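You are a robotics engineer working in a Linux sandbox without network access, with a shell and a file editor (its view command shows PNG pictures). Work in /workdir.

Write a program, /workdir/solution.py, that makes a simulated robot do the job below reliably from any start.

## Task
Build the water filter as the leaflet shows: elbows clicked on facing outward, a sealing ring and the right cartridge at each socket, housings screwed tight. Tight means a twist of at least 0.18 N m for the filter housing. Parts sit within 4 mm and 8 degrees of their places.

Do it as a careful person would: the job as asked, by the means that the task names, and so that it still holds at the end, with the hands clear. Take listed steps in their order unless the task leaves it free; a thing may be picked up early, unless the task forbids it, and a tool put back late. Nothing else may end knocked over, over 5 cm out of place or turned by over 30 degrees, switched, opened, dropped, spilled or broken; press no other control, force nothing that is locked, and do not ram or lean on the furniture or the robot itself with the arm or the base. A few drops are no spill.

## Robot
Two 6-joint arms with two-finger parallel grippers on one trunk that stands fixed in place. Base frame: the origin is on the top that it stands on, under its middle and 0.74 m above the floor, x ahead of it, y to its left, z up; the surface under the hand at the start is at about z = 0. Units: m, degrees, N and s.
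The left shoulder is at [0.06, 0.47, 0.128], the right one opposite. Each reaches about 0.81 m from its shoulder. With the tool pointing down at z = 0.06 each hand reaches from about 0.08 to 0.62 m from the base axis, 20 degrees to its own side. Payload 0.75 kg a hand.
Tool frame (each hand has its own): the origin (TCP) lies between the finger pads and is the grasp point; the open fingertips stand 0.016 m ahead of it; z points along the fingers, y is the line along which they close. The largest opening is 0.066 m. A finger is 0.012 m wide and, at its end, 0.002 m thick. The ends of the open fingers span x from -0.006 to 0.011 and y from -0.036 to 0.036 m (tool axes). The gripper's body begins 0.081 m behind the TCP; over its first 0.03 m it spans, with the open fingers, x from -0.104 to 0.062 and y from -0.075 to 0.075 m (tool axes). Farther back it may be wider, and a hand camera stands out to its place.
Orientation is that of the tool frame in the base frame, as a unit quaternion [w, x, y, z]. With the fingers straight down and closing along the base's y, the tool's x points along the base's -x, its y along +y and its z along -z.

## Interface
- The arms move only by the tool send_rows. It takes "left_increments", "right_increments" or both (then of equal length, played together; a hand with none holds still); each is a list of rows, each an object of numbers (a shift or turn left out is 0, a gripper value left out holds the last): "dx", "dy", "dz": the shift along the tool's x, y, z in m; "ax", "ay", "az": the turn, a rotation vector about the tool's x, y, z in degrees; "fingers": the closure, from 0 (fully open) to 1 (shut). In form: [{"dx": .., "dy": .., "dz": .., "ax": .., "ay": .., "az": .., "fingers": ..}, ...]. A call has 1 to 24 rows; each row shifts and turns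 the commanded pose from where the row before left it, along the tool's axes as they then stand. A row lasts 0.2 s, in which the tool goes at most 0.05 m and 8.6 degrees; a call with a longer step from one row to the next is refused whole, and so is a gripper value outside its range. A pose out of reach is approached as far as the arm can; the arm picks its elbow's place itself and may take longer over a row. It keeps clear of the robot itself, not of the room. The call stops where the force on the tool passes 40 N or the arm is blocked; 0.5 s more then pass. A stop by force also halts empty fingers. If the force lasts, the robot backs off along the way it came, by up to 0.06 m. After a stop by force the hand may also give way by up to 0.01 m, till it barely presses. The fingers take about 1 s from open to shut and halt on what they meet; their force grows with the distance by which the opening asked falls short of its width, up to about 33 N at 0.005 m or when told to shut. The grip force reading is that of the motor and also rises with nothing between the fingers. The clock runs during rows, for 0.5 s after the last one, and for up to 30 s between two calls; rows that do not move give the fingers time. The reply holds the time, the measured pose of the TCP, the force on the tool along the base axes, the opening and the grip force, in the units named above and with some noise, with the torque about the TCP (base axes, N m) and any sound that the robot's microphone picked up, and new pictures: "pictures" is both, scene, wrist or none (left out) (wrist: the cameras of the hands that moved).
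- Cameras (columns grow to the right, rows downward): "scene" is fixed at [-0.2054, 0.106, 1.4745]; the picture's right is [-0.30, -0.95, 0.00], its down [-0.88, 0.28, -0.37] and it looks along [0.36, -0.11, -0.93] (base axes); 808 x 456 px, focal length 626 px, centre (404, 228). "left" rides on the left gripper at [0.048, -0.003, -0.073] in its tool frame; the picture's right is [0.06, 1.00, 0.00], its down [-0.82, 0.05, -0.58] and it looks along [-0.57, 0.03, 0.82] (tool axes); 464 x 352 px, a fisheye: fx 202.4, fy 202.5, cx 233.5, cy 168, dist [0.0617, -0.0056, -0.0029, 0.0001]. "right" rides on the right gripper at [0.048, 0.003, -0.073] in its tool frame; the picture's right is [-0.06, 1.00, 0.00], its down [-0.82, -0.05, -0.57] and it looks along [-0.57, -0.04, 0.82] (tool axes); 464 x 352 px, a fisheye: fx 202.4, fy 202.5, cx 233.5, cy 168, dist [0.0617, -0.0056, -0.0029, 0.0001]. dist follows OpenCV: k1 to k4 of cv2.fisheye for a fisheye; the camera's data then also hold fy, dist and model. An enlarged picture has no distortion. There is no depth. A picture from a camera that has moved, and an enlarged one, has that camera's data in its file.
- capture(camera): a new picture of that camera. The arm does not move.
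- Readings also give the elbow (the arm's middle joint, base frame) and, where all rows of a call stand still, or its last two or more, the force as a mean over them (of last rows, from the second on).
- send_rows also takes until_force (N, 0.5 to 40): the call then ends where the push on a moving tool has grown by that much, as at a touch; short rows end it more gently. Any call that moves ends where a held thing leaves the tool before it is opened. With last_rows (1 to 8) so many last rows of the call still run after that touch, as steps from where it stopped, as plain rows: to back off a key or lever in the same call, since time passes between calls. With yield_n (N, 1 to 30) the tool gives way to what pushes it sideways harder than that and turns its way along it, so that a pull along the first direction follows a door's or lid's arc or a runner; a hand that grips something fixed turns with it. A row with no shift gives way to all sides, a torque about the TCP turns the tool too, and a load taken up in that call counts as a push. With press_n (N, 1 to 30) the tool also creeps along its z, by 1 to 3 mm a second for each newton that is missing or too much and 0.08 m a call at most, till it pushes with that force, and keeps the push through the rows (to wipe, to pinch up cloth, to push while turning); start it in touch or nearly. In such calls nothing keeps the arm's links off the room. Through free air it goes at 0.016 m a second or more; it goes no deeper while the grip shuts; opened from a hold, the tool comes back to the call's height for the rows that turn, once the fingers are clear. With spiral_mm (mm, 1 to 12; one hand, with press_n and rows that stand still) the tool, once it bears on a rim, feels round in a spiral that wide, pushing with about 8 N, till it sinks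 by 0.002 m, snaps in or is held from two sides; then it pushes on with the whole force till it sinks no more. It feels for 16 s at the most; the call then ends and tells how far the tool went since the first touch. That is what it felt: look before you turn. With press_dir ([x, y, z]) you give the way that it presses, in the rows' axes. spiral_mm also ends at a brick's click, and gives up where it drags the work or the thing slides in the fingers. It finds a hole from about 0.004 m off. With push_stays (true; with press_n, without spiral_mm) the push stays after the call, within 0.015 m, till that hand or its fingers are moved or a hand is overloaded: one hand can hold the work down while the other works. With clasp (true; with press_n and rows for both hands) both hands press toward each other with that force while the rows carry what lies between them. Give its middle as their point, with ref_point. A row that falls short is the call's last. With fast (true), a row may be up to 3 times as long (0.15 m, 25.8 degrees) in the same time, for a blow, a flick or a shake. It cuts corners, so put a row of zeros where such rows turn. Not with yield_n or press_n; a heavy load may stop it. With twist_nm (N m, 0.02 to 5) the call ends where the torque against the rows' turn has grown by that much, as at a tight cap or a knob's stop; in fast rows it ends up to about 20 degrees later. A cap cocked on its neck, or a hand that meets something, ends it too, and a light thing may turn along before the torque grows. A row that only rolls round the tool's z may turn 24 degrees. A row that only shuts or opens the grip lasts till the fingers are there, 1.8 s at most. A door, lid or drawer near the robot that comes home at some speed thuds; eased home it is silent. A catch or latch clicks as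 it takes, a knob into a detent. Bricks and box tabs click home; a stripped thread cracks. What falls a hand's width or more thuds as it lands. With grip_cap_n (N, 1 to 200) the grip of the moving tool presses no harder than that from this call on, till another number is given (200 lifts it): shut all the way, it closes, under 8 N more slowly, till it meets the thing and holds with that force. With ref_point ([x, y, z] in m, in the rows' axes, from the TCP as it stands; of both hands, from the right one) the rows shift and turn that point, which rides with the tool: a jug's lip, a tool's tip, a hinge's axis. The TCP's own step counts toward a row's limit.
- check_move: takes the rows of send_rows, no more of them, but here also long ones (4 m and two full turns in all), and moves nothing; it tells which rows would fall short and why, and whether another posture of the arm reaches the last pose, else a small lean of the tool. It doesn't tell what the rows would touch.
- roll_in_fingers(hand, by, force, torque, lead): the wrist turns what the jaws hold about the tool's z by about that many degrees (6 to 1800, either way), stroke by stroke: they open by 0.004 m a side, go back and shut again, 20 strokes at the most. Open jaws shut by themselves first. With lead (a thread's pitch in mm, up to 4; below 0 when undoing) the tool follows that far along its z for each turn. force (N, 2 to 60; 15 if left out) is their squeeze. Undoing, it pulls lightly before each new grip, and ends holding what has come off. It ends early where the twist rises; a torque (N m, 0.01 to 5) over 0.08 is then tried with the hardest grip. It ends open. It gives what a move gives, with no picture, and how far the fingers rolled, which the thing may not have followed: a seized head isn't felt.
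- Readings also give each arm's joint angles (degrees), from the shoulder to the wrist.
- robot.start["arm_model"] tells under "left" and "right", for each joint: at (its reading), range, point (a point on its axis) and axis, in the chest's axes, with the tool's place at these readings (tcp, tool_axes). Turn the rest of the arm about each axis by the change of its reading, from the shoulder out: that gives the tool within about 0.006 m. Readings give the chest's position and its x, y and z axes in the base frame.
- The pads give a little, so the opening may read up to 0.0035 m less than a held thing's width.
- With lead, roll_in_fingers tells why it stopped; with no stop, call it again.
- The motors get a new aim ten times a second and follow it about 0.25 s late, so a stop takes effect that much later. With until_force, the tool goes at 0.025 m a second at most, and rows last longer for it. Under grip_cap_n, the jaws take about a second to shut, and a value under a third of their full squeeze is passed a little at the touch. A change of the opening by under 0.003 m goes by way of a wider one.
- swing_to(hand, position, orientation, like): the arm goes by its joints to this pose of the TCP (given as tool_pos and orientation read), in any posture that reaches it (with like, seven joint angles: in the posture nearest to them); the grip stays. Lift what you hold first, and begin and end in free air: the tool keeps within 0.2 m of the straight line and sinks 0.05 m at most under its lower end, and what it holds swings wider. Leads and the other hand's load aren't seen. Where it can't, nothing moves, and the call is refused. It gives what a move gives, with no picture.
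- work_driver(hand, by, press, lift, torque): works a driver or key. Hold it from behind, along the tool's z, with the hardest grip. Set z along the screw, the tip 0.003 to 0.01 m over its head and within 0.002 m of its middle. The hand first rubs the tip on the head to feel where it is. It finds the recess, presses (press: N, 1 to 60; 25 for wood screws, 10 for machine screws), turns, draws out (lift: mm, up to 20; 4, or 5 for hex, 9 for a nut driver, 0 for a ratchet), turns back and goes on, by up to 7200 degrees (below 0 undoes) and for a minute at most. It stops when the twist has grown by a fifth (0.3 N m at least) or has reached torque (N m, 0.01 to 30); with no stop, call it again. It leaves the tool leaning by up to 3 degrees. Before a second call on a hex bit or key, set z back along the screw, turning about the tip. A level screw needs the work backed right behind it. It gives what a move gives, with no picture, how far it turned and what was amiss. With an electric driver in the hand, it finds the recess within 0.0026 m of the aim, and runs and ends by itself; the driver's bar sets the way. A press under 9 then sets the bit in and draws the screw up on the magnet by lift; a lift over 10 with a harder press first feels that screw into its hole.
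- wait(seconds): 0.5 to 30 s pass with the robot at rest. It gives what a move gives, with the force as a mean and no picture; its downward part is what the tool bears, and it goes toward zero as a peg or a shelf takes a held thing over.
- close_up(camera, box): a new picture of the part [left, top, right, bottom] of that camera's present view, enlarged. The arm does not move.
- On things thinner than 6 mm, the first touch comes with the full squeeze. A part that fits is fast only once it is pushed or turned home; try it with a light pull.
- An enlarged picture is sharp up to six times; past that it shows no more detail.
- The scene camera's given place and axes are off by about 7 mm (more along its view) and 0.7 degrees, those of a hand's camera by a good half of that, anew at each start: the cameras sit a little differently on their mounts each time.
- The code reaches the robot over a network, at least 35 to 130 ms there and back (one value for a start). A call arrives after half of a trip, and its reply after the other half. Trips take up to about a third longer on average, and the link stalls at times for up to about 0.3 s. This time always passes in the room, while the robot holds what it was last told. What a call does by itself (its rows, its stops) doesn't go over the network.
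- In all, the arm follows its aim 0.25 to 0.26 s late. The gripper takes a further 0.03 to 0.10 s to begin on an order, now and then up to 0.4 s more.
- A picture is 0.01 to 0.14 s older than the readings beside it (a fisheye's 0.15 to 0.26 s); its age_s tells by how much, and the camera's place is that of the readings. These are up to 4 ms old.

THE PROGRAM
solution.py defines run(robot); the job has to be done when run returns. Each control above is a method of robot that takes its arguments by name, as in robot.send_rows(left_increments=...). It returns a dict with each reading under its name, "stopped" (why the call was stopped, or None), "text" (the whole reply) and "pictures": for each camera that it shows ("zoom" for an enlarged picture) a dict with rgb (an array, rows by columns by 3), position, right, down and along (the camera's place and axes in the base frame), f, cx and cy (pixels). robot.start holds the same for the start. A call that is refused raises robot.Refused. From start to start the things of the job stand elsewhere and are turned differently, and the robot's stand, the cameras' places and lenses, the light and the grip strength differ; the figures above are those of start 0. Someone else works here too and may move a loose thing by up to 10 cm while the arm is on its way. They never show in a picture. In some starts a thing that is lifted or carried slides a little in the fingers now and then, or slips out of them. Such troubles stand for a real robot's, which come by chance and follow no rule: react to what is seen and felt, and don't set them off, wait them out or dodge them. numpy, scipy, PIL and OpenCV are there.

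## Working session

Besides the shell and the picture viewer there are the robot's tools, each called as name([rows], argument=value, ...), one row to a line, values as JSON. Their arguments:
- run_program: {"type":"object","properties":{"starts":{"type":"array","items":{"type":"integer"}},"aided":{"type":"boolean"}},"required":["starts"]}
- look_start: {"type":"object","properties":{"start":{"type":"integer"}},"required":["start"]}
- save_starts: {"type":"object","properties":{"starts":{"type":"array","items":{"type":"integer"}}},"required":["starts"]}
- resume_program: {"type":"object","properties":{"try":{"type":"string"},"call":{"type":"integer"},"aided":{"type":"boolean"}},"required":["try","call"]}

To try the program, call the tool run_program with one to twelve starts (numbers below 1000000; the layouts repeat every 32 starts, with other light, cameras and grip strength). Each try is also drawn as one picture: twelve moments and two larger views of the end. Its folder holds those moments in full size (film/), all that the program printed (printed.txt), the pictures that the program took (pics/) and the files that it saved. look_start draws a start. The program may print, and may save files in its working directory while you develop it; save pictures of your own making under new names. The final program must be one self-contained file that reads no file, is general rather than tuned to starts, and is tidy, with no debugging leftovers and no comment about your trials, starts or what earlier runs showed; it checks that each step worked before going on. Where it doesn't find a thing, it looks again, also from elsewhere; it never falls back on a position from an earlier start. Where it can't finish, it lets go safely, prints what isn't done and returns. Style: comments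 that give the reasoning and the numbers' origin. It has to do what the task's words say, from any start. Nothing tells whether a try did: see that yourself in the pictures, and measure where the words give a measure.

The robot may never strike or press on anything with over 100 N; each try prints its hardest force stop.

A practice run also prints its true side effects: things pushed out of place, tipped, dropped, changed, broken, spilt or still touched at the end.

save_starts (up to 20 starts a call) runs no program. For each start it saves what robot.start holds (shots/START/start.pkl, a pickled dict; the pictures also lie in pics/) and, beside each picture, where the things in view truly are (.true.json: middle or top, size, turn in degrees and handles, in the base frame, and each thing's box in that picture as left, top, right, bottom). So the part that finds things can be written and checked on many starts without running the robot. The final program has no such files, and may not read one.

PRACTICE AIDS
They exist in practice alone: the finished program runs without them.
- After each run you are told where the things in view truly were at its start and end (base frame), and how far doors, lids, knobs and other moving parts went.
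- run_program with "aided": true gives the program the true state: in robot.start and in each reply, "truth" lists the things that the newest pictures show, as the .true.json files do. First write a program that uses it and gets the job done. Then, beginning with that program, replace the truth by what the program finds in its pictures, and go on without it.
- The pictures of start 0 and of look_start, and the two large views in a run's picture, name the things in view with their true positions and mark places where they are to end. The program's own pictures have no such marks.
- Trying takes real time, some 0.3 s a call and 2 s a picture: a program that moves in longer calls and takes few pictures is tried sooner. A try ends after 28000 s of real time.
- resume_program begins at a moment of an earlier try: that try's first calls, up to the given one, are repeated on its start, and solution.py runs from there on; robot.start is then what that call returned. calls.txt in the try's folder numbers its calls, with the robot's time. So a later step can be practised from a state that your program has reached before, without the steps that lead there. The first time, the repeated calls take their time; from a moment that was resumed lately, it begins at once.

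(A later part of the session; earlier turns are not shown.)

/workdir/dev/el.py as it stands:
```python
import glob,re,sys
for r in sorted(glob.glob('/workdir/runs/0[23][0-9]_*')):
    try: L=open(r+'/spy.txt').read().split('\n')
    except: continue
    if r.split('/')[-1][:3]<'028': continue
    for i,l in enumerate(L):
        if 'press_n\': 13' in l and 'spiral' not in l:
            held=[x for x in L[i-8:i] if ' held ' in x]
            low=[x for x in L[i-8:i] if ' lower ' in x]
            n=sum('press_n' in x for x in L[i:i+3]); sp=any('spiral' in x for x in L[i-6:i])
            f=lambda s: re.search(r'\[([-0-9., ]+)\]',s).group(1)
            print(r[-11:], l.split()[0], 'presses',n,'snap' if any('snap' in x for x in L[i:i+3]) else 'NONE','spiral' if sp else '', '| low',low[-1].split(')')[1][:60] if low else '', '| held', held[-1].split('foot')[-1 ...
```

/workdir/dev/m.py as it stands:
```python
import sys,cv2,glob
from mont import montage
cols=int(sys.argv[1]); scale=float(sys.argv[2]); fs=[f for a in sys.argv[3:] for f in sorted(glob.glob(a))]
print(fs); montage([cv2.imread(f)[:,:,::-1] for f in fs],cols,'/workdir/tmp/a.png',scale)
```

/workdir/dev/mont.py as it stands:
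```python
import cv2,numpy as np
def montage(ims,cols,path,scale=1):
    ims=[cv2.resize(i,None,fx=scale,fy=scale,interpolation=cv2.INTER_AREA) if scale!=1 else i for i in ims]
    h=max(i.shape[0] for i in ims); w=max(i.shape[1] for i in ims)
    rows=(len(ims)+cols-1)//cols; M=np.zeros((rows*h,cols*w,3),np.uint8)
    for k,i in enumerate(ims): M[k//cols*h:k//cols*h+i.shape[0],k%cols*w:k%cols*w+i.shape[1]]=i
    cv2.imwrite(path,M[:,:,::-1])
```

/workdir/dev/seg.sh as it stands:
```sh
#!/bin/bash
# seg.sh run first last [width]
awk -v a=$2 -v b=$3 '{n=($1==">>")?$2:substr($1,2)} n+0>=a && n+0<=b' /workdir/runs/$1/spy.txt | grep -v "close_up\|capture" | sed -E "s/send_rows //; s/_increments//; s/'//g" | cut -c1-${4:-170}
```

```bash
cd /workdir/dev; python3 el.py 2>&1 | tail -50; cat ../src/30_shapes.py | sed -n 150,412p
```

```text
028_start15 #115 presses 1 snap  | low  [ 1.   1.1 10.1]mm [ 0.4 -0.4  0.1]deg F [3.  2.3 5.2] | held  [ 0.7  0.9 10.3]mm [ 0.2 -0.2  0.1]deg 0.0179
028_start15 #157 presses 1 snap  | low  [ 0.8 -0.1 10.4]mm [ 0.  -0.4 -0.1]deg F [ 6.7  7.5 -0.2] | held  [ 0.8 -0.2 10.3]mm [-0.3  0.2  0.2]deg 0.0181
028_start21 #159 presses 1 snap  | low  [ 1.   0.6 10.2]mm [ 0.2 -0.   0.3]deg F [1.1 2.1 2.3] | held  [ 1.   0.6 10.2]mm [0.1 0.  0.2]deg 0.0177
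028_start21 #300 presses 1 snap  | low  [0.1 0.6 7.9]mm [ 0.4 -0.2 -0. ]deg F [5.2 7.9 0.8] | held  [0.  0.6 7.7]mm [ 0.3 -0.   0.1]deg 0.0322
/029_start0 #281 presses 1 snap  | low  [ 0.7 -0.1  9.3]mm [ 0.2  0.1 -0.3]deg F [ 5.8  7.7 -0.2] | held  [ 0.7 -0.2  9.3]mm [0.1 0.2 0. ]deg 0.032 
/029_start0 #327 presses 1 snap  | low  [-0.4 -0.5  8.1]mm [-0.5  0.2 -0.1]deg F [-0.6 -5.2  0.1] | held  [-0.4 -0.5  8. ]mm [-0.7  0.3 -0.1]deg 0.0319
/029_start7 #254 presses 1 snap  | low  [-0.3 -1.3 10.3]mm [-0.2  0.3 -0.2]deg F [-0.6 -1.9  0.7] | held  [-0.3 -1.2 10.3]mm [-0.1  0.5 -0.2]deg 0.0317
030_start11 #115 presses 1 snap  | low  [ 0.1 -0.3  7.6]mm [0.2 0.1 0. ]deg F [ 1.3  0.4 -1.7] | held  [0.9 0.1 7.5]mm [ 1.  -1.7  0.2]deg 0.018 
030_start11 #155 presses 1 snap  | low  [-0.6  0.5  9.7]mm [0.2 0.1 0.1]deg F [4.4 5.7 0.5] | held  [-0.7  0.5  9.7]mm [0.2 0.1 0.1]deg 0.0177
/030_start4 #302 presses 1 snap  | low  [-0.2  0.3  9.8]mm [ 0.4  0.  -0. ]deg F [-0.1  1.4  1.6] | held  [-0.2  0.2  9.9]mm [ 0.4 -0.2 -0.2]deg 0.0177
/030_start4 #453 presses 1 snap  | low  [0.3 0.7 8.3]mm [ 0.  -0.1  0.1]deg F [1.2 0.7 1.3] | held  [0.2 0.7 8.4]mm [0.2 0.1 0.3]deg 0.0179
/033_start4 #138 presses 1 snap  | low  [-0.1 -0.4  9.4]mm [-0.1 -0.2  0.1]deg F [0.3 1.1 1.3] | held  [-0.1 -0.4  9.4]mm [-0.1 -0.3 -0.1]deg 0.0177
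/033_start4 #296 presses 1 snap  | low  [ 0.  -0.2 10.5]mm [-0.2 -0.   0.4]deg F [0.9 0.5 0.7] | held  [-0.1 -0.2 10.6]mm [-0.  -0.1  0.6]deg 0.0178
035_start33 #150 presses 3 NONE spiral | low  [ 0.5 -1.8 11.7]mm [-0.3 -0.2 -0.1]deg F [ 0.3 -1.3  6.6] | held  [-0.7 -3.4 -1.1]mm [-0.3  0.3 -2. ]deg 0.0317
035_start33 #277 presses 1 snap  | low  [ 0.3 -0.1  9.9]mm [ 0.  -0.2 -0.2]deg F [ 3.2 -5.7 -0.7] | held  [ 0.2 -0.2 10.1]mm [-0.1  0.  -0.2]deg 0.0177
035_start34 #114 presses 1 snap  | low  [0.4 0.7 8.8]mm [-0.  -0.2  0. ]deg F [ 2.8  6.3 -0.6] | held  [0.3 0.5 9. ]mm [-0.2 -0.4 -0.1]deg 0.0181
035_start34 #158 presses 1 snap  | low  [-0.2  1.1 10.3]mm [ 0.3 -0.1 -0.1]deg F [2.7 3.  4. ] | held  [-0.1  1.8 10.9]mm [ 3.9 -0.  -0.6]deg 0.018 
035_start40 #112 presses 1 snap  | low  [-0.5  0.3  8.9]mm [-0.1  0.2 -0.2]deg F [-0.4  0.3  2.2] | held  [-0.5  0.3  9. ]mm [-0.1  0.2 -0.3]deg 0.0178
035_start40 #161 presses 1 snap  | low  [-0.2 -0.4  8. ]mm [-0.3 -0.3  0.1]deg F [0.9 0.6 0.9] | held  [-0.3 -0.4  8. ]mm [-0.1  0.1 -0. ]deg 0.0178
035_start44 #186 presses 1 snap  | low  [-0.9  0.5 10.3]mm [ 0.3  0.1 -0.2]deg F [ 0.7 -4.4  0.4] | held  [-1.1  0.5 10.4]mm [ 0.1  0.4 -0.7]deg 0.0174
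035_start44 #277 presses 1 snap  | low  [0.2 0.6 8.1]mm [-0.  -0.  -0.1]deg F [-1.7 -1.1  1.4] | held  [0.2 0.  8.1]mm [-0.3 -0.1 -0.3]deg 0.0316
036_start33 #429 presses 1 snap  | low  [-0.3 -0.4  8.8]mm [0.1 0.  0.1]deg F [ 0.7 -0.3  0.8] | held  [-0.3 -0.4  8.8]mm [0.2 0.1 0. ]deg 0.0177
038_start37 #111 presses 1 snap  | low  [0.4 0.5 9.4]mm [0.1 0.1 0. ]deg F [1.6 1.1 1.7] | held  [-0.2 -0.   9.7]mm [-0.5  1.3 -0.5]deg 0.0178
038_start37 #254 presses 1 snap  | low  [-0.  -0.7  9.2]mm [-0.3  0.1  0.1]deg F [-1.  -0.7  1.4] | held  [-0.1 -0.8  9.3]mm [-0.3  0.1  0.1]deg 0.0177
038_start41 #116 presses 1 snap  | low  [-0.2  0.8  9.9]mm [ 0.1 -0.1  0.1]deg F [ 0.3 -0.8  1.2] | held  [-0.2  0.7 10. ]mm [-0.1  0.   0.3]deg 0.0327
038_start41 #163 presses 1 snap  | low  [-0.6 -0.8  8.9]mm [-0.3  0.2 -0.1]deg F [-1.1 -1.9  0.6] | held  [-0.7 -0.8  8.9]mm [-0.2  0.1 -0.2]deg 0.0179
038_start42 #138 presses 1 snap  | low  [-0.   0.4  8.1]mm [-0.  -0.1  0.3]deg F [0.4 0.9 1.4] | held  [-0.   0.4  8.1]mm [ 0.  -0.3  0.2]deg 0.0178
038_start42 #186 presses 1 snap  | low  [0.6 0.3 9.8]mm [ 0.1 -0.1  0.2]deg F [-1.2 -1.6  1. ] | held  [ 0.4  0.3 10. ]mm [0.1 0.  0.2]deg 0.018 
039_start45 #156 presses 1 snap  | low  [0.2 1.1 9. ]mm [-0.   0.1 -0. ]deg F [-0.1  0.8  1.3] | held  [0.3 1.1 9. ]mm [-0.   0.  -0.2]deg 0.0178
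039_start46 #117 presses 1 snap  | low  [ 0.6 -0.2  8.1]mm [0.  0.2 0.3]deg F [0.4 1.4 1.9] | held  [ 0.4 -0.2  8.2]mm [-0.2  0.5  0.3]deg 0.0324
039_start46 #166 presses 1 snap  | low  [ 0.1 -0.7  8.5]mm [-0.3  0.1 -0.1]deg F [-2.2 -5.8 -0.8] | held  [ 0.  -0.7  8.5]mm [-0.2  0.3  0.1]deg 0.0323
039_start48 #118 presses 1 snap  | low  [ 0.2  0.2 10.1]mm [-0.   0.1  0.3]deg F [1.5 2.9 0.6] | held  [ 0.1  0.2 10.1]mm [0.  0.1 0.4]deg 0.0176
039_start48 #165 presses 1 snap  | low  [ 1.4  0.7 10.4]mm [ 0.5 -0.1 -0.1]deg F [2.3 3.1 3.9] | held  [ 0.4  0.3 10.9]mm [ 0.   1.2 -0.2]deg 0.0178
039_start49 #119 presses 1 snap  | low  [-0.9 -0.5  8.8]mm [-0.4  0.2 -0. ]deg F [ 2.   1.3 -1.3] | held  [-0.9 -0.5  8.6]mm [-0.2  0.2  0. ]deg 0.0321
039_start49 #160 presses 1 snap  | low  [ 1.6 -0.3  7.6]mm [ 0.1 -0.4  0.3]deg F [0.5 0.8 1.1] | held  [ 1.6 -0.3  7.7]mm [ 0.1 -0.5  0.3]deg 0.0179
039_start51 #125 presses 1 snap  | low  [-0.3  0.1 10. ]mm [-0.1  0.   0. ]deg F [-0.4 -0.4 -1.4] | held  [-0.4  0.1 10. ]mm [0.  0.3 0.2]deg 0.0181
039_start51 #171 presses 3 NONE  | low  [-0.3 -0.5 10.4]mm [-0.   0.3 -0.1]deg F [-1.1 -4.1  3.8] | held  [-0.3 -0.5 10.4]mm [ 0.2  0.1 -0.5]deg 0.0182
039_start51 #272 presses 1 snap  | low  [1.  0.5 9.5]mm [ 0.1  0.1 -0.5]deg F [ 1.9 -0.6  2.6] | held  [1.1 0.4 9.5]mm [ 0.2 -0.  -0.7]deg 0.0176
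039_start52 #113 presses 1 snap  | low  [-0.5 -0.6  9.4]mm [-0.1  0.1  0.1]deg F [ 0.8 -0.8  1.2] | held  [-0.7 -0.9  9.4]mm [-0.2  0.1 -0.7]deg 0.032 
039_start52 #162 presses 1 snap  | low  [-0.   0.7  9.3]mm [ 0.1  0.1 -0.1]deg F [-0.1 -0.3  0.5] | held  [-0.1  0.7  9.3]mm [0.2 0.3 0.1]deg 0.0175
039_start58 #112 presses 1 snap  | low  [0.5 0.2 8.5]mm [ 0.1 -0.3  0.1]deg F [0.1 1.2 1.4] | held  [0.4 0.3 8.5]mm [ 0.6 -0.1 -0. ]deg 0.0327
039_start58 #159 presses 1 snap  | low  [-0.9 -0.3 10.4]mm [0.  0.5 0.1]deg F [-1.9 -1.6  0.7] | held  [-1.  -0.4 10.5]mm [0.2 0.3 0.3]deg 0.0177
039_start59 #115 presses 1 snap  | low  [-0.8 -2.4  9.5]mm [-0.6  0.5 -0.2]deg F [-2.9 -3.7  2.3] | held  [-1.1 -1.5  9.3]mm [1.8 1.3 0.7]deg 0.0323
039_start59 #157 presses 1 snap  | low  [ 0.6  1.3 10.3]mm [0.1 0.1 0.1]deg F [0.4 0.7 1.8] | held  [ 0.5  1.4 10.3]mm [ 0.2  0.3 -0. ]deg 0.0176
    def is_in_doubt(self):
        return self.tilt > 20 and not self.is_reversible

    def alternatives(self):
        """The poses that a wide picture may confuse with the one that was found."""
        return [self.pose, self.pose @ pose((0, 0, self.height), rx(180))]

    def likenesses(self, T):
        """The poses that look the same as T."""
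        ends = [T, T @ pose((0, 0, self.height), rx(180))] if self.is_reversible else [T]
        return np.vstack([end @ self.spins for end in ends])

    def solids(self):
        """Corner points of its convex pieces."""
        return [lathe((self.radius, 0), (self.radius, self.height))]

    def cylinders(self):
        """(pose of the middle, radius, half length) of the pieces to keep clear of."""
        return [(pose((0, 0, self.height / 2)), self.radius, self.height / 2)]

    def opaque(self):
        """The cylinders that hide what is behind them."""
        return self.cylinders()

    def skin(self):
        """Points on the surface, to test it against other things."""
        return np.vstack([apply(T, circle(r, z, n=10)) for T, r, half in self.cylinders()
                          for z in np.linspace(-half, half, 2 + int(half / 0.012))])

    def core(self):
        """Points well inside, which show the part's colour from every side."""
        return np.vstack([apply(T, circle(0.45 * r, z, n=4)) for T, r, half in self.cylinders()
                          for z in np.linspace(0.005 - half, half - 0.005, 2 + int(half / 0.012))])

    def unspun(self, covariance):
        """A covariance of its pose, without the spin about its axis if it is round."""
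        keep = np.r_[np.ones(5), 1 if len(self.spins) == 1 else 0.001]
        return covariance * np.outer(keep, keep)

    def gripped(self, grip_pose):
        """Corner points of the pieces that come between the fingers."""
        return np.vstack(self.solids())

    def makeshift_grips(self):
        """Poorer grips, for where none of the proper ones will do."""
        return []

    def sketch(self, eye):
        """The edges that stay put when it is seen from various sides above."""
        return self.outline(eye)

    def resting(self, axes, level=0.0):
        """The pose with these axes that lies on the level, its middle over the origin."""
        middle, lowest = axes @ self.centroid, (np.vstack(self.solids()) @ axes[2]).min()
        return pose((-middle[0], -middle[1], level - lowest), axes)

    def grounded(self):
        """Its pose, set onto the nearest level that it may rest on, unless that is too far below."""
        gaps = np.array(self.attitudes[0][1]) - apply(self.pose, np.vstack(self.solids()))[:, 2].min()
        least = min(gaps, key=abs)
        return shifted(self.pose, least * Z * (least > -0.006))

    def rests(self):
        """The ways it may lie about: on the table, a board or the base, or leaning on an edge of one."""
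        return [self.resting(rz(yaw) @ tipped, level) for tipped, levels, yaws in self.attitudes
                for level in levels for yaw in yaws]


class Elbow(Part):
    """Its spout points along x."""

    kind = "elbow"
    radius, height, opening = 0.0093, 0.031, 0.044
    spins, least_support, least_colour = SPINS[:1], 0.48, 0.72
    # On its foot, either side or its top; bridging from the foot's rim to the spout's end; or on its back.
    attitudes = [(tipped, LEVELS, range(0, 360, 20)) for tipped in (*map(rx, range(0, 360, 90)), ry(46), ry(-90))]
    lying = [rx(90), rx(270)]
    # The click takes 8 to 10 N.
    entry = clears = STEM_TOP - SLAB[2]
    push = 13
    SPOUT = pose((0, 0, 0.0221), ry(90))
    SPOUT_RADIUS, SPOUT_BORE, SPOUT_END, COLLET_RADIUS, COLLET_END = 0.0071, 0.0033, 0.021, 0.0062, 0.0239
    BODY = lathe((0.0086, 0), (radius, 0.001), (radius, 0.0266), (0.0089, 0.0282), (0.008, 0.0297), (0.0066, 0.0307),
                 (0.0049, height))
    ARM = apply(SPOUT, lathe((SPOUT_RADIUS, 0), (SPOUT_RADIUS, SPOUT_END - 0.0007), (0.0064, SPOUT_END)))
    COLLET = apply(SPOUT, lathe((COLLET_RADIUS, SPOUT_END), (COLLET_RADIUS, COLLET_END)))
    centroid = np.array([0.0035, 0, 0.017])
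    is_in_doubt = True

    def alternatives(self):
        turns = [rz(yaw) @ tipped for tipped, _, yaws in self.attitudes for yaw in yaws]
        return [self.pose] + [pose(self.middle - axes @ self.centroid, axes) for axes in turns]

    def solids(self):
        return [self.BODY, self.ARM, self.COLLET]

    def cylinders(self):
        half = self.COLLET_END / 2
        return super().cylinders() + [(self.SPOUT @ pose((0, 0, half)), self.SPOUT_RADIUS, half)]

    def grips(self):
        """Across the body, askew by no more than the fingers clear the spout; from spout to back; or by the foot.

        On its side it rests on the spout, which tips it by 6 degrees and leaves little room for the fingertips."""
        middle = self.SPOUT[:3, 3] + X * (self.COLLET_END - self.radius) / 2
        leans, sides = range(-90, 91, 10), (90, -90)
        return ([grip((0, 0, 0.021), side + askew, lean, 0.007)
                 for side in (0, 180) for askew in (-12, 0, 12) for lean in leans]
                + [grip(middle, side + askew, lean, 0.0035)
                   for side in sides for askew in (-5, 5) for lean in range(-130, 131, 10)]
                + [grip((0, 0, 0.005), side, lean, 0.004) for side in sides for lean in range(120, 241, 10)])

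    def gripped(self, grip_pose):
        is_by_foot = apply(grip_pose, TIP * Z)[2] < 0.012
        return self.BODY if is_by_foot else super().gripped(grip_pose)

    def makeshift_grips(self):
        """From top to foot, to take it away from a board's edge."""
        return [grip(Z * self.height / 2, side + askew, 90, 0.005, roll)
                for side in (90, -90) for askew in (-20, 0, 20) for roll in (90, -90)]

    def outline(self, eye):
        edges = Edges(eye)
        kind = BLUE_INSIDE if self.colour == "blue" else GREEN_INSIDE
        towards = unit(eye - self.SPOUT[:3, 3])
        collet_in_front = [self.COLLET] if towards[0] > 0.2 else []
        edges.silhouette(self.BODY, kind, 0.001, [self.ARM] + collet_in_front)
        edges.silhouette(self.ARM, kind, 0.001, [self.BODY] + collet_in_front)
        edges.silhouette(self.COLLET, ANY, 0.001, [] if collet_in_front else [self.BODY, self.ARM])
        if towards[0] > 0.4:
            edges.silhouette(apply(self.SPOUT, circle(self.SPOUT_BORE, self.COLLET_END)), DARK_INSIDE, 0.001)
        if towards[2] < -0.5:
            edges.silhouette(circle(STEM_RADIUS), DARK_INSIDE, 0.001)
        return edges


class Ring(Part):
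    kind = "ring"
    radius, height, is_reversible = 0.0285, 0.005, True
    attitudes = [(ry(0), LEVELS + (RIB_TOP, SOCKET_TOP), [0]), (ry(15), LEVELS, range(0, 360, 45)),
                 (ry(30), LEVELS, range(0, 360, 45))]
    lying = []
    # The fingertips reach below the ring, and would meet the slab before it does.
    entry = clears = SOCKET_TOP - SLAB[2]
    drop = 0.004
    BORE, BEVEL = 0.0235, 0.001
    OUTSIDE = lathe((radius - BEVEL, 0), (radius, BEVEL), (radius, height - BEVEL), (radius - BEVEL, height))
    INSIDE = circle(BORE + BEVEL), circle(BORE, BEVEL), circle(BORE, height - BEVEL), circle(BORE + BEVEL, height)

    def opaque(self):
        middle = pose(((self.radius + self.BORE) / 2, 0, self.height / 2), rx(90))
        return [(T @ middle, self.height / 2, 0.01) for T in SPINS[::3]]

    def core(self):
        return circle((self.radius + self.BORE) / 2, self.height / 2, n=16)

    def grips(self):
        return [grip((0, 0, self.height / 2), 0, lean, 0.005) for lean in range(-30, 41, 10)]

    def makeshift_grips(self):
        """With the very tips, when it lies flat on something."""
        return [grip((0, 0, self.height / 2), 0, lean, 0.0018 - 0.004 * math.sin(math.radians(abs(lean))))
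                for lean in range(-20, 21, 10)]

    def outline(self, eye):
        edges = Edges(eye)
        edges.silhouette(self.OUTSIDE, RED_INSIDE, 0.002)
        # The hole is what shows through all of the inner edges.
        for edge in self.INSIDE:
            others = [other for other in self.INSIDE if other is not edge]
            edges.silhouette(edge, -RED_INSIDE, 0.002, where=lambda p: np.all([covered(p, o, eye) for o in others], 0))
        return edges


class Cartridge(Part):
    kind = "cartridge"
    radius, height, opening, is_reversible = 0.0159, 0.105, 0.043, True
    attitudes = [(ry(0), LEVELS, [0]), (ry(90), LEVELS, range(0, 180, 8)), (ry(82), [0], range(0, 360, 8)),
                 (ry(72), [0], range(0, 360, 8))]
    entry = clears = SPIGOT_TOP - SLAB[2]
    push = 4
    BORE, PLEATS_RADIUS, END_CAP = 0.0057, 0.0154, 0.005

    def __init__(self, name, colour):
        super().__init__(name, colour)
        self.least_support, self.least_colour = (0.75, 0.0) if colour == "white" else (0.6, 0.35)

    def grips(self):
        return [grip((0, 0, self.height - 0.018), 0, lean, 0.011) for lean in range(-90, 91, 10)]

    def makeshift_grips(self):
        """By the middle, and less deep, where both ends lie too close to something."""
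        return [grip(self.centroid, 0, side * lean, 0.006) for side in (1, -1) for lean in (70, 90)]

    def outline(self, eye):
        edges = Edges(eye)
        kind = {"blue": BLUE_INSIDE, "black": DARK_INSIDE, "white": ANY}[self.colour]
        points, directions = along_loop(rim_of(self.solids()[0], eye), 0.002)
        on_pleats = (points[:, 2] > self.END_CAP) & (points[:, 2] < self.height - self.END_CAP)
        points[on_pleats, :2] *= self.PLEATS_RADIUS / self.radius
        edges.add(points, directions, kind)
        for z, outward in ((0, -1), (self.height, 1)):
            if outward * (eye[2] - z) > 0.02:
                edges.silhouette(circle(self.BORE, z, n=24), DARK_INSIDE, 0.0015)
        return edges


class Housing(Part):
    """A clear tube between an open collar at the foot and a closed cap on top."""

    kind = "housing"
    radius, height = 0.0277, 0.125
    # Its white collar hardly shows against the white base.
    seen = 0.62
    attitudes = ([(ry(tilt), LEVELS + (0.043, SOCKET_TOP), [0]) for tilt in (0, 180)]
                 + [(ry(90), LEVELS[:2], range(0, 360, 8))]
                 + [(ry(tilt), [0], range(0, 360, 8)) for tilt in (76, 84, 96, 104)])
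    # It rests on the thread until it is turned, and has to pass over the cartridge.
    level, push = 0.043, 5
    entry, clears = SOCKET_TOP - level, SLAB[2] + Cartridge.height - level
    BORE, TUBE_RADIUS, COLLAR_TOP, CAP_FOOT, CAP_RADIUS = 0.0238, 0.026, 0.0148, 0.1058, 0.0275
    COLLAR = lathe((radius, 0), (radius, COLLAR_TOP))
    CAP = lathe((CAP_RADIUS, CAP_FOOT), (CAP_RADIUS, height - 0.0036), (CAP_RADIUS - 0.0032, height - 0.0003))

    def opaque(self):
        return [(pose((0, 0, (low + high) / 2)), self.radius, (high - low) / 2)
                for low, high in ((0, self.COLLAR_TOP), (self.CAP_FOOT, self.height))]

    def core(self):
        return circle(0.016, (self.CAP_FOOT + self.height) / 2, n=8)

    def grips(self):
        return [grip((0, 0, 0.11), 0, lean, 0.012) for lean in range(-90, 91, 10)]

    def makeshift_grips(self):
        """By the tube, and less deep, where the cap lies too close to a wall or the leaflet."""
        return [grip((0, 0, z), 0, side * lean, 0.007) for z in (0.03, 0.06, 0.09)
                for side in (1, -1) for lean in (70, 90, 110)]

    def sketch(self, eye):
        """Lying, it shows best by the tops of its two white bands and the sides of its tube."""
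        if abs(unit(eye)[2]) > 0.7:
            return self.outline(eye)
        edges, up = Edges(eye), unit(eye * [1, 1, 0])
        for z in (0, self.COLLAR_TOP, self.CAP_FOOT, self.height - 0.001):
            edges.silhouette(circle(self.radius, z), ANY, 0.006, where=lambda p: p @ up > 0.6 * self.radius)
        for side in (1, -1):
            points = side * self.TUBE_RADIUS * cross(up, Z) + np.linspace(0.03, 0.09, 6)[:, None] * Z
            edges.add(points, np.tile(Z, (6, 1)), ANY)
        return edges

    def outline(self, eye):
        edges = Edges(eye)
        cap_is_nearer = eye[2] > self.height / 2
        edges.silhouette(self.CAP, ANY, 0.003, [] if cap_is_nearer else [self.COLLAR])
        edges.silhouette(self.COLLAR, ANY, 0.003, [self.CAP] if cap_is_nearer else [])
        if eye[2] > self.COLLAR_TOP + 0.01:
            edges.silhouette(circle(self.BORE, self.COLLAR_TOP), ANY, 0.003, [self.CAP])
            edges.silhouette(circle(self.radius, self.COLLAR_TOP), ANY, 0.003, [self.CAP],
                             where=lambda p: unit(p[:, :2]) @ unit(eye[:2]) > 0.5)
        elif eye[2] < -0.01:
            edges.silhouette(circle(self.BORE, 0), ANY, 0.003)
        return edges
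```

```bash
cd /workdir/dev; ./seg.sh 040_start55 84 108 200; ls ../runs/040_start55/o01[0-4]*; r=../runs/040_start55; python3 m.py 3 1.0 $r/o0113_base.jpg $r/o0114_held.jpg $r/o0120_held.jpg $r/o0125_base.jpg $r/o0135_held.jpg $r/o0137_held.jpg; ./seg.sh 040_start55 215 234 200
```

```text
#84 t=182.1 {right: 2, grip_cap_n: 200} [0.2695, -0.1924, 0.1861] F[-1.5, -2.8, -2.0] M[0.07, -0.04, -0.05] w=0.0441 
#85 t=183.9 {right: 6} [0.2733, -0.1869, 0.0858] F[-0.1, 1.0, 1.8] M[-0.1, 0.05, 0.03] w=0.0441 
>> 86 see True sup 0.93 n140 [1.3 1.2 0.2]mm [ 0.7 -2.6 -0.3]deg
#87 t=185.9 {right: 6} [0.2709, -0.1906, 0.057] F[0.4, 1.6, 0.7] M[-0.08, 0.12, -0.03] w=0.0441 
#88 t=186.9 {right: 2} [0.2706, -0.1901, 0.0543] F[0.6, 0.7, 1.8] M[-0.1, 0.07, -0.03] w=0.0441 
>> 89 see True sup 0.85 n126 [-0.3  0.1  1.3]mm [-0.1  0.2 -0.2]deg
#90 t=189.2 {right: 6} [0.2724, -0.1895, 0.0345] F[0.7, 0.4, 1.2] M[-0.11, 0.08, -0.03] w=0.0441 
#91 t=190.3 {right: 2} [0.2723, -0.1893, 0.029] F[0.4, 0.5, 1.5] M[-0.12, 0.06, 0.05] w=0.0441 
#92 t=191.7 {right: 2, grip_cap_n: 200} [0.2726, -0.1902, 0.0278] F[0.6, 1.4, 4.4] M[-0.02, 0.07, 0.02] w=0.018 
#93 t=193.7 {right: 7} [0.2709, -0.1896, 0.0696] F[0.7, 0.6, -3.4] M[0.07, -0.15, 0.0] w=0.018 
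>> 94 held True sup 0.93 n105 tool-in-part [ 0.9 -1.   0.5] [-0.2 -1.1  0.4] w 0.018 
#95 t=196.8 {right: 8} [0.1665, -0.0498, 0.1409] F[-1.7, -4.1, -1.3] M[0.12, 0.02, 0.0] w=0.018 
>> 96 base sup 0.99 n169 [-1.2  0.8  0.2]mm [ 0.1 -0.   0.1]deg local [-0.3  0.5  0.2]mm [ 0.1 -0.   0.1]deg
>> 97 held True sup 0.87 n97 tool-in-part [ 0.3 -0.  -0.7] [-0.   3.2 -0.8] w 0.018 
#98 t=199.2 {right: 5} [0.1686, -0.043, 0.0861] F[0.1, 1.1, 1.5] M[-0.14, -0.06, 0.03] w=0.018 
>> 99 held True sup 0.87 n97 tool-in-part [-0.   0.1  0. ] [ 0.1 -0.  -0.1] w 0.018 
>> 100 base sup 0.94 n146 [-0.1  0.9  0.8]mm [ 0.1 -0.1 -0.1]deg local [1.2 0.4 0.8]mm [ 0.1 -0.1  0.1]deg
#101 t=201.4 {right: 4} [0.165, -0.045, 0.0806] F[0.5, 1.0, 1.7] M[-0.07, 0.06, 0.03] w=0.018 
>> 101 lower 21 (1) [-0.5  0.3 21.1]mm [-0.  -0.   0.2]deg F [0.5 1.  1.7]
>> 102 base sup 0.94 n143 [-1.4  0.6  0.5]mm [ 0.  -0.1 -0. ]deg local [-0.6  0.4  0.5]mm [ 0.  -0.1  0. ]deg
>> 103 held True sup 0.88 n98 tool-in-part [ 0.  -0.  -0.1] [-0.   0.   0.1] w 0.018 foot [-0.3  0.3 21. ]mm [-0.1 -0.   0.3]deg
#104 t=203.1 {right: 2} [0.1626, -0.0453, 0.0775] F[0.8, 1.1, 1.3] M[-0.1, -0.01, 0.05] w=0.018 
#105 t=204.4 {right: 3} [0.1616, -0.0452, 0.0714] F[0.4, 2.0, 0.4] M[-0.1, 0.0, 0.04] w=0.018 
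#106 t=205.7 {right: 3} [0.1617, -0.0451, 0.0713] F[-0.1, -0.4, 5.8] M[-0.16, 0.07, 0.01] w=0.018 
#107 t=206.9 {right: 3} [0.162, -0.0445, 0.071] F[-1.2, -2.2, 10.4] M[-0.23, 0.04, -0.03] w=0.018 
>> 107 lower 9 (3) [-0.8  0.6 11.6]mm [ 0.2 -0.1  0.2]deg F [-1.2 -2.2 10.4]
>> 108 held True sup 0.88 n99 tool-in-part [ 0. -0. -0.] [0.6 0.2 0.4] w 0.018 foot [-0.7  0.9 11.5]mm [ 0.8 -0.3  0.5]deg
../runs/040_start55/o0100_base.jpg
../runs/040_start55/o0102_base.jpg
../runs/040_start55/o0103_held.jpg
../runs/040_start55/o0108_held.jpg
../runs/040_start55/o0110_held.jpg
../runs/040_start55/o0113_base.jpg
../runs/040_start55/o0114_held.jpg
../runs/040_start55/o0120_held.jpg
../runs/040_start55/o0122_held.jpg
../runs/040_start55/o0125_base.jpg
../runs/040_start55/o0126_held.jpg
../runs/040_start55/o0135_held.jpg
../runs/040_start55/o0137_held.jpg
../runs/040_start55/o0146_held.jpg
../runs/040_start55/o0148_held.jpg
['../runs/040_start55/o0113_base.jpg', '../runs/040_start55/o0114_held.jpg', '../runs/040_start55/o0120_held.jpg', '../runs/040_start55/o0125_base.jpg', '../runs/040_start55/o0135_held.jpg', '../runs/040_start55/o0137_held.jpg']
#215 t=463.1 {right: 7} [0.0738, -0.1641, 0.0669] F[-0.8, 0.4, -2.7] M[0.11, 0.0, 0.01] w=0.0175 
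>> 216 held True sup 0.97 n111 tool-in-part [-0.4  0.7 -0.5] [-0.3 -0.3  0.8] w 0.0175 foot [ 1.3 -1.2 40.1]mm [-1.4 -0.6  1.1]deg
#217 t=473.8 {right: 24} [0.1223, -0.1696, 0.1583] F[0.2, -1.8, -2.1] M[0.12, 0.04, -0.01] w=0.0175 
#218 t=476.3 {right: 9} [0.1638, -0.0463, 0.144] F[-1.1, -4.0, -1.9] M[0.1, -0.09, 0.0] w=0.0175 
>> 219 base sup 1.00 n100 [ 0.5  0.5 -0.1]mm [-0.  -0.   0.1]deg local [ 0.2  0.2 -0.1]mm [-0. -0.  0.]deg
>> 220 held True sup 0.92 n105 tool-in-part [ 0.2  0.1 -0.5] [ 0.4  1.4 -0.1] w 0.0175 foot [ 86.1 117.5 114.8]mm [ -1.4   0.3 171.3]deg
#221 t=478.2 {right: 5} [0.1662, -0.0462, 0.0858] F[-0.1, 0.7, 0.9] M[-0.1, -0.01, -0.02] w=0.0175 
>> 222 held True sup 0.92 n102 tool-in-part [-0.2 -0.  -0. ] [0.5 2.  0.4] w 0.0175 foot [ 89.1 117.9  56.4]mm [ -3.9  -0.2 172.2]deg
>> 223 base sup 1.00 n78 [ 0.6  0.5 -0.6]mm [-0.  -0.   0.1]deg local [ 0.3  0.2 -0.6]mm [-0.  -0.   0.1]deg
#224 t=480.1 {right: 5} [0.167, -0.0471, 0.0785] F[-0.8, -0.8, 0.2] M[0.08, -0.06, 0.01] w=0.0175 
>> 224 lower 21 (1) [ 0.6 -0.8 19.7]mm [-0.4 -0.  -0.4]deg F [-0.8 -0.8  0.2]
>> 225 base sup 0.76 n56 None 
>> 226 held True sup 0.92 n103 tool-in-part [-0.  0.  0.] [ 0.2 -0.1  0.2] w 0.0175 foot [ 0.6 -0.7 19.7]mm [-0.2 -0.  -0.2]deg
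#227 t=481.8 {right: 2} [0.1659, -0.0464, 0.0776] F[0.1, 1.0, 1.2] M[-0.14, -0.01, -0.01] w=0.0175 
#228 t=483.1 {right: 3} [0.1664, -0.0469, 0.0752] F[0.5, 1.5, 1.3] M[-0.11, 0.1, 0.0] w=0.0175 
#229 t=484.3 {right: 3} [0.1653, -0.0464, 0.0719] F[1.0, 1.1, 3.3] M[-0.09, 0.04, -0.03] w=0.0175 
#230 t=485.5 {right: 3} [0.1672, -0.0467, 0.0697] F[0.7, 1.3, 3.6] M[-0.1, 0.06, 0.03] w=0.0175 
>> 230 lower 9 (3) [ 1.2 -0.2 10.3]mm [-0.2 -0.3 -0.1]deg F [0.7 1.3 3.6]
>> 231 held True sup 0.91 n102 tool-in-part [ 0.1  0.1 -0.1] [ 0.2  0.1 -0.4] w 0.0175 foot [ 1.4 -0.2 10.2]mm [-0.1 -0.5 -0.5]deg
#232 t=488.2 {right: 10, press_n: 13} [0.1678, -0.0465, 0.0577] F[0.0, -0.6, 11.7] M[-0.06, 0.04, -0.02] w=0.0175 heard: snap
#233 t=489.6 {right: 2, grip_cap_n: 200} [0.1667, -0.0474, 0.0536] F[0.1, 0.7, 1.7] M[-0.07, 0.02, -0.03] w=0.0437 
#234 t=491.3 {right: 5} [0.167, -0.049, 0.0718] F[-0.2, 0.9, -2.5] M[0.12, -0.04, -0.02] w=0.0437 
```

View /workdir/tmp/a.png

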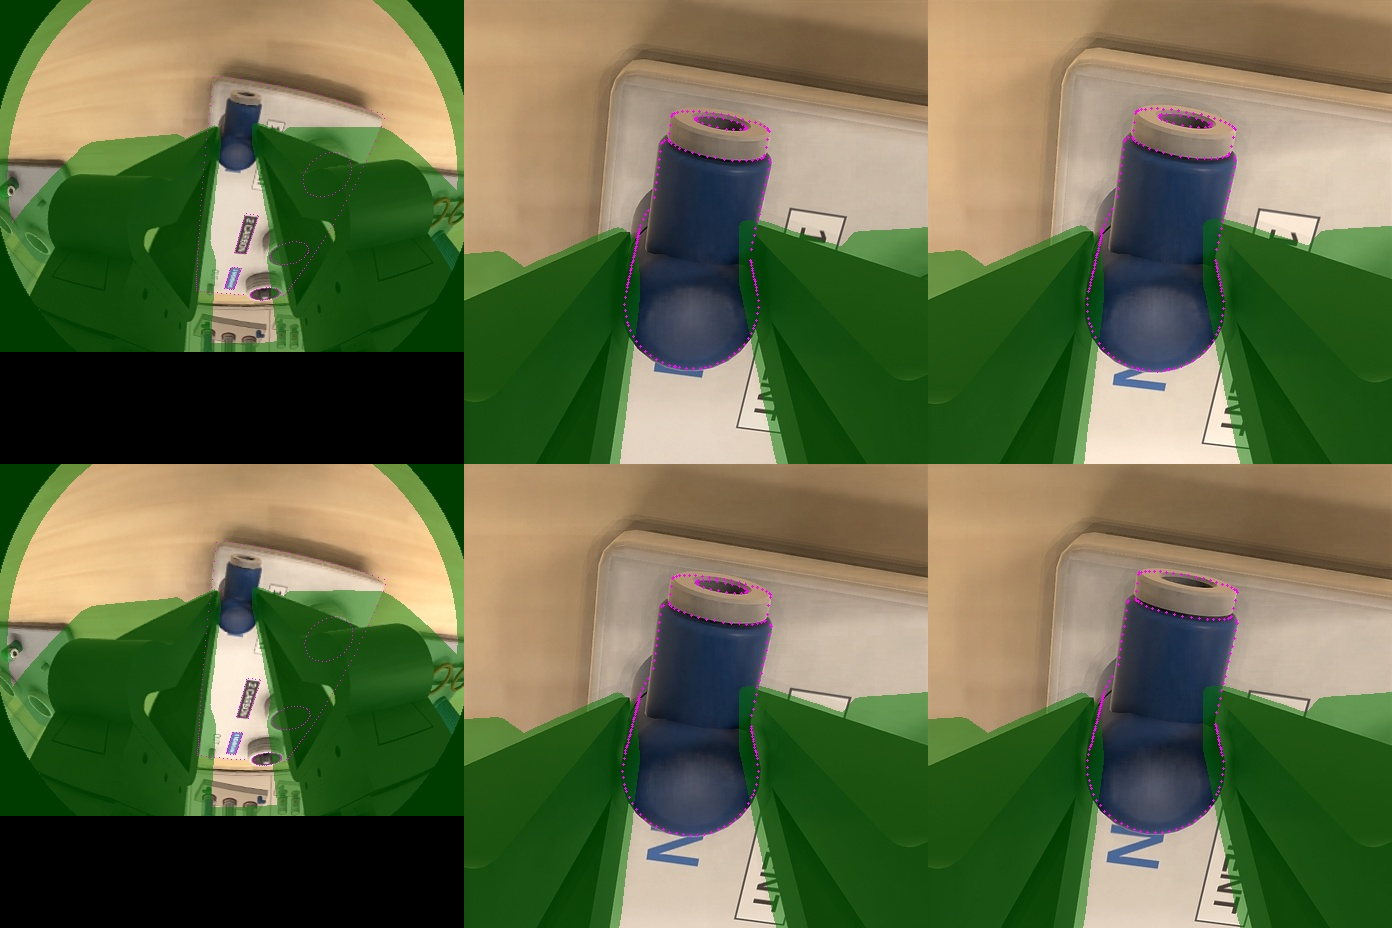

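```bash
cd /workdir/dev; ./seg.sh 040_start35 945 966 200; r=../runs/040_start35; ls $r/o09[4-6]*; python3 m.py 3 1.0 $(ls $r/o09[4-6]*see.jpg | head -6); echo; ./seg.sh 040_start35 196 232 200; grep -h "see True" ../runs/040_*/spy.txt | awk '{print $6}' | sort -n | head -30 | tr '\n' ' '; grep -c spiral ../runs/039_*/spy.txt ../runs/040_*/spy.txt | tr '\n' ' '
```

```text
#945 t=1664.3 {left: 17} [0.1497, -0.0385, 0.2035] F[-0.6, 2.6, 0.3] M[0.08, 0.02, -0.02] w=0.0662 
>> 946 see True sup 0.85 n124 [ 0.1 -1.2  1. ]mm [0.1 0.2 0. ]deg
#947 t=1666.4 {left: 5} [0.1521, -0.0408, 0.1919] F[1.6, -9.7, 3.2] M[0.13, 0.03, -0.03] w=0.0662 
#948 t=1667.6 {left: 3} [0.15, -0.041, 0.1881] F[2.0, -7.2, 3.7] M[0.12, 0.05, -0.05] w=0.0662 
#949 t=1668.7 {left: 2} [0.1499, -0.0396, 0.1847] F[1.8, -9.0, 2.6] M[0.09, 0.07, -0.03] w=0.0662 
#950 t=1669.7 {left: 2} [0.149, -0.0402, 0.1865] F[1.5, -6.2, 1.7] M[0.11, 0.04, -0.02] w=0.0662 
>> 951 see True sup 0.90 n132 [ 0.6 -0.   0.1]mm [ 0.  -0.1 -0. ]deg
#952 t=1671.7 {left: 6} [0.151, -0.0393, 0.1635] F[1.8, -8.9, 1.7] M[0.16, 0.01, -0.02] w=0.0662 
#953 t=1672.7 {left: 2} [0.1493, -0.0404, 0.163] F[2.2, -7.7, 1.1] M[0.12, 0.06, 0.0] w=0.0662 
#954 t=1674.1 {left: 2, grip_cap_n: 200} [0.1493, -0.0402, 0.1626] F[0.1, 0.3, -0.5] M[-0.25, -0.02, 0.03] w=0.0531 
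#955 t=1680.8 {left: 24, twist_nm: 0.15} [0.1495, -0.0391, 0.1616] F[0.6, -2.5, 0.1] M[-0.1, -0.03, 0.08] w=0.0531 
#956 t=1686.2 {left: 24, twist_nm: 0.15} [0.1497, -0.0387, 0.1606] F[-0.2, 1.0, -3.1] M[0.01, 0.05, 0.03] w=0.0531 
#957 t=1689.6 {left: 14, twist_nm: 0.15} [0.1495, -0.0388, 0.1601] F[-1.9, 8.9, -0.8] M[-0.58, -0.1, 0.04] w=0.0531 
>> 957 twist -0.01 z 156.5 F [-1.9  8.9 -0.8]
#958 t=1690.8 {left: 2, grip_cap_n: 200} [0.1497, -0.0388, 0.1595] F[-1.2, 5.2, -1.7] M[-0.11, 0.0, 0.01] w=0.0658 
#959 t=1692.4 {left: 5} [0.1498, -0.0384, 0.179] F[-0.7, 5.9, -1.6] M[-0.12, -0.02, -0.02] w=0.0658 
#960 t=1694.3 {left: 6} [0.1502, -0.0396, 0.2137] F[-1.6, 5.2, -2.5] M[-0.13, 0.01, 0.02] w=0.0658 
#961 t=1695.3 {left: 2, grip_cap_n: 200} [0.1503, -0.0397, 0.2138] F[-1.3, 3.9, -2.3] M[-0.1, -0.03, 0.0] w=0.0658 
#962 t=1700.8 {left: 24} [0.1494, -0.0403, 0.2166] F[2.8, -7.2, 1.8] M[0.12, -0.02, -0.01] w=0.0658 
#963 t=1702.0 {left: 3} [0.1498, -0.0403, 0.2162] F[2.0, -7.3, 2.4] M[0.05, 0.06, -0.03] w=0.0658 
>> 964 see False sup 0.60 n89 [0. 0. 0.]mm [0. 0. 0.]deg
>> 964 TROUBLE the filter housing is not where it was
>> 964 RECOVER
#965 t=1703.5 {left: 2, grip_cap_n: 200} [0.1497, -0.0402, 0.2165] F[1.9, -7.2, 1.9] M[0.09, 0.06, -0.03] w=0.0658 
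#966 t=1704.5 {left: 2} [0.1497, -0.0401, 0.2167] F[1.8, -6.2, 2.3] M[0.06, 0.04, -0.05] w=0.0658 
../runs/040_start35/o0941_base.jpg
../runs/040_start35/o0942_see.jpg
../runs/040_start35/o0946_see.jpg
../runs/040_start35/o0951_see.jpg
../runs/040_start35/o0964_see.jpg
['../runs/040_start35/o0942_see.jpg', '../runs/040_start35/o0946_see.jpg', '../runs/040_start35/o0951_see.jpg', '../runs/040_start35/o0964_see.jpg']

#196 t=381.3 {right: 8} [0.2564, -0.4222, 0.2962] F[1.7, -0.1, 2.6] M[-0.05, 0.07, -0.02] w=0.0657 
>> 196 board left None
>> 196 board left [ 0.1  1.7 -0.3]mm [0.  0.1 0.1]deg
>> 196 board left [-0.6 -1.3 -0.8]mm [-0.1  0.1 -0.2]deg
>> 196 board left [-0.3  0.2 -0. ]mm [ 0.  0. -0.]deg
>> 196 board left [-2.3 -0.3 -0.2]mm [-0.   0.1  0.2]deg
>> 196 board left [ 0.1 -1.8  0.1]mm [-0.1  0.   0.1]deg
>> 196 board left [-1.7 -1.5  1.3]mm [-0.2  0.2 -0.1]deg
>> 196 board left [ 0.7  0.4 -0.3]mm [ 0.1 -0.1  0. ]deg
>> 196 board right [ 0.2  0.7 -0.2]mm [ 0.   0.  -0.2]deg
>> 196 board right [ 1.2 -1.8 -0.1]mm [-0.  0. -0.]deg
>> 196 board right [-2.4 -0.1  0.1]mm [-0.   0.2 -0.1]deg
>> 196 board right None
>> 196 board right [-1.9  0.8 -0. ]mm [ 0.   0.2 -0.1]deg
>> 196 board right None
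>> 196 board right [-0.6  2.3  0.6]mm [0.2 0.1 0.2]deg
>> 196 SURVEY 23s missing [] leaflet True [True, True] base [239.4 -59.7] 3.8
>> 196 STEP green elbow t=381.3 real=632 cpu=95
#197 t=409.0 {right: 24} [0.2557, -0.4196, 0.1077] F[1.0, 0.4, 2.4] M[-0.01, 0.03, 0.02] w=0.0657 
#198 t=411.0 {right: 7} [0.2454, -0.4198, 0.0767] F[0.0, 0.4, 1.4] M[-0.02, 0.07, 0.05] w=0.0657 
#200 t=417.7 {right: 24} [0.2166, -0.4267, 0.1297] F[-2.0, 0.1, -1.6] M[0.05, -0.03, -0.02] w=0.0657 
#201 t=423.1 {right: 24} [0.2545, -0.4025, 0.1677] F[-1.6, -1.6, -1.4] M[0.03, -0.01, 0.02] w=0.0657 
#202 t=426.8 {right: 15} [0.2453, -0.3697, 0.0795] F[0.7, 0.4, 1.9] M[-0.07, -0.01, -0.07] w=0.0657 
#204 t=434.3 {right: 24} [0.2781, -0.3907, 0.2216] F[0.2, 0.4, -1.6] M[-0.08, 0.06, -0.02] w=0.0657 
#205 t=438.1 {right: 16} [0.2616, -0.4081, 0.0863] F[-0.4, -0.5, 1.4] M[-0.01, 0.06, -0.01] w=0.0657 
>> 206 orientation 0.97 3
>> 206 inspect green elbow [ 0.1 -1.3 -0.1]mm [16.2  1.6 -3.2]deg tilt 93 mid [ 288.  -390.5   22.1]
>> 206 PLAN green elbow [ 288.  -390.5   22.1] tilt 93 cost 9.8 right lean 23 grip 70 [  6.1 -13.2  23.7] stage [100.5 131.2   9.3] 90 8s
>> 206 around
#207 t=464.5 {right: 2, grip_cap_n: 200} [0.2602, -0.4087, 0.0839] F[-1.0, 0.3, -0.6] M[0.01, 0.0, -0.02] w=0.0438 
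#208 t=466.3 {right: 5} [0.2557, -0.3985, 0.0799] F[-0.3, -1.5, -0.6] M[0.1, -0.03, 0.02] w=0.0438 
>> 209 see True sup 0.98 n161 [0.5 0.9 3. ]mm [ 0.8 -0.3 -0.4]deg
#210 t=468.6 {right: 6} [0.2685, -0.3932, 0.0598] F[-0.5, -0.3, 1.9] M[-0.06, 0.07, -0.02] w=0.0438 
#211 t=469.8 {right: 3} [0.2657, -0.3936, 0.0553] F[-0.5, 0.1, 1.5] M[-0.03, 0.12, -0.02] w=0.0438 
#212 t=470.9 {right: 2} [0.2655, -0.3955, 0.0537] F[0.7, 0.2, 1.6] M[-0.07, 0.09, -0.01] w=0.0438 
>> 213 see True sup 0.95 n153 [ 0.4  0.  -0.2]mm [0.5 0.1 0.1]deg
#214 t=472.8 {right: 6} [0.2741, -0.3923, 0.0365] F[0.7, -0.7, 1.1] M[-0.07, 0.1, -0.02] w=0.0438 
#215 t=474.1 {right: 3} [0.2759, -0.3914, 0.0315] F[0.4, 0.3, 1.9] M[-0.03, 0.07, -0.07] w=0.0438 
#216 t=475.1 {right: 2} [0.2737, -0.3908, 0.0312] F[1.6, 1.8, -0.5] M[-0.02, 0.03, 0.01] w=0.0438 
#217 t=476.3 {right: 2, grip_cap_n: 200} [0.2736, -0.391, 0.0311] F[2.0, -0.3, -0.1] M[0.01, -0.04, -0.03] w=0.0322 
#218 t=478.3 {right: 7} [0.2733, -0.3928, 0.0691] F[0.9, 0.1, -2.5] M[0.01, -0.13, 0.07] w=0.0322 
>> 219 held True sup 1.00 n115 tool-in-part [ 0.4  0.2 -1.1] [-0.1  1.2  0.4] w 0.0322 foot [ 173.3 -277.4   33. ]mm [ 93.6 -46.7 -72.8]deg
>> 219 TROUBLE the right arm finds no free path
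>> 219 RECOVER
#220 t=482.8 {left: 2, grip_cap_n: 200} [0.2458, 0.4011, 0.2921] F[0.6, 0.0, -0.1] M[-0.04, 0.01, -0.03] w=0.0659 
#221 t=483.8 {left: 2, grip_cap_n: 200} [0.2458, 0.4011, 0.2921] F[-0.8, -0.1, 0.3] M[0.0, 0.02, -0.04] w=0.0659 
>> 221 TROUBLE the right arm finds no free path
>> 221 TROUBLE (soft) lay down
>> 221 TROUBLE the right arm cannot reach there
#222 t=491.5 {right: 14} [0.418, -0.5443, 0.124] F[-1.8, 0.1, 0.7] M[0.08, 0.04, 0.04] w=0.0322 
#223 t=496.9 {right: 17, until_force: 6} [0.4198, -0.5385, 0.0175] F[-0.4, 0.3, 4.3] M[0.03, 0.08, 0.04] w=0.0322 
#224 t=498.1 {right: 2, grip_cap_n: 200} [0.4194, -0.5383, 0.0156] F[-0.8, 1.1, 0.8] M[0.01, -0.02, -0.05] w=0.0442 
#225 t=499.8 {right: 5} [0.4116, -0.5404, 0.0347] F[3.1, -0.3, -2.0] M[-0.03, -0.1, -0.02] w=0.0442 
#226 t=501.6 {right: 6} [0.3974, -0.5459, 0.0643] F[2.6, -0.8, -0.7] M[0.0, -0.09, -0.04] w=0.0442 
#227 t=503.0 {right: 2, grip_cap_n: 200} [0.3966, -0.5466, 0.0649] F[2.5, -0.6, -0.2] M[0.06, 0.08, 0.03] w=0.0658 
#228 t=506.0 {right: 12} [0.2513, -0.4215, 0.2923] F[-0.3, -0.2, -2.1] M[0.03, -0.09, 0.02] w=0.0658 
#229 t=508.3 {left: 8} [0.2782, 0.3942, 0.3687] F[-1.4, 0.8, -3.1] M[-0.04, -0.08, -0.03] w=0.0659 
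#231 t=510.4 {left: 7} [0.2262, 0.3834, 0.3567] F[1.1, -0.4, 2.4] M[0.01, -0.09, 0.02] w=0.0659 
0.65 0.66 0.67 0.69 0.70 0.70 0.71 0.71 0.71 0.72 0.72 0.72 0.72 0.73 0.73 0.73 0.73 0.73 0.74 0.74 0.74 0.74 0.74 0.74 0.74 0.75 0.75 0.75 0.75 0.75 ../runs/039_start45/spy.txt:1 ../runs/039_start46/spy.txt:2 ../runs/039_start48/spy.txt:0 ../runs/039_start49/spy.txt:1 ../runs/039_start51/spy.txt:0 ../runs/039_start52/spy.txt:0 ../runs/039_start58/spy.txt:0 ../runs/039_start59/spy.txt:1 ../runs/040_start35/spy.txt:0 ../runs/040_start38/spy.txt:1 ../runs/040_start50/spy.txt:1 ../runs/040_start54/spy.txt:0 ../runs/040_start55/spy.txt:4 ../runs/040_start56/spy.txt:0 ../runs/040_start57/spy.txt:0 ../runs/040_start60/spy.txt:1 ../runs/040_start61/spy.txt:0 ../runs/040_start62/spy.txt:0 ../runs/040_start63/spy.txt:0 ../runs/040_start76/spy.txt:0 
```

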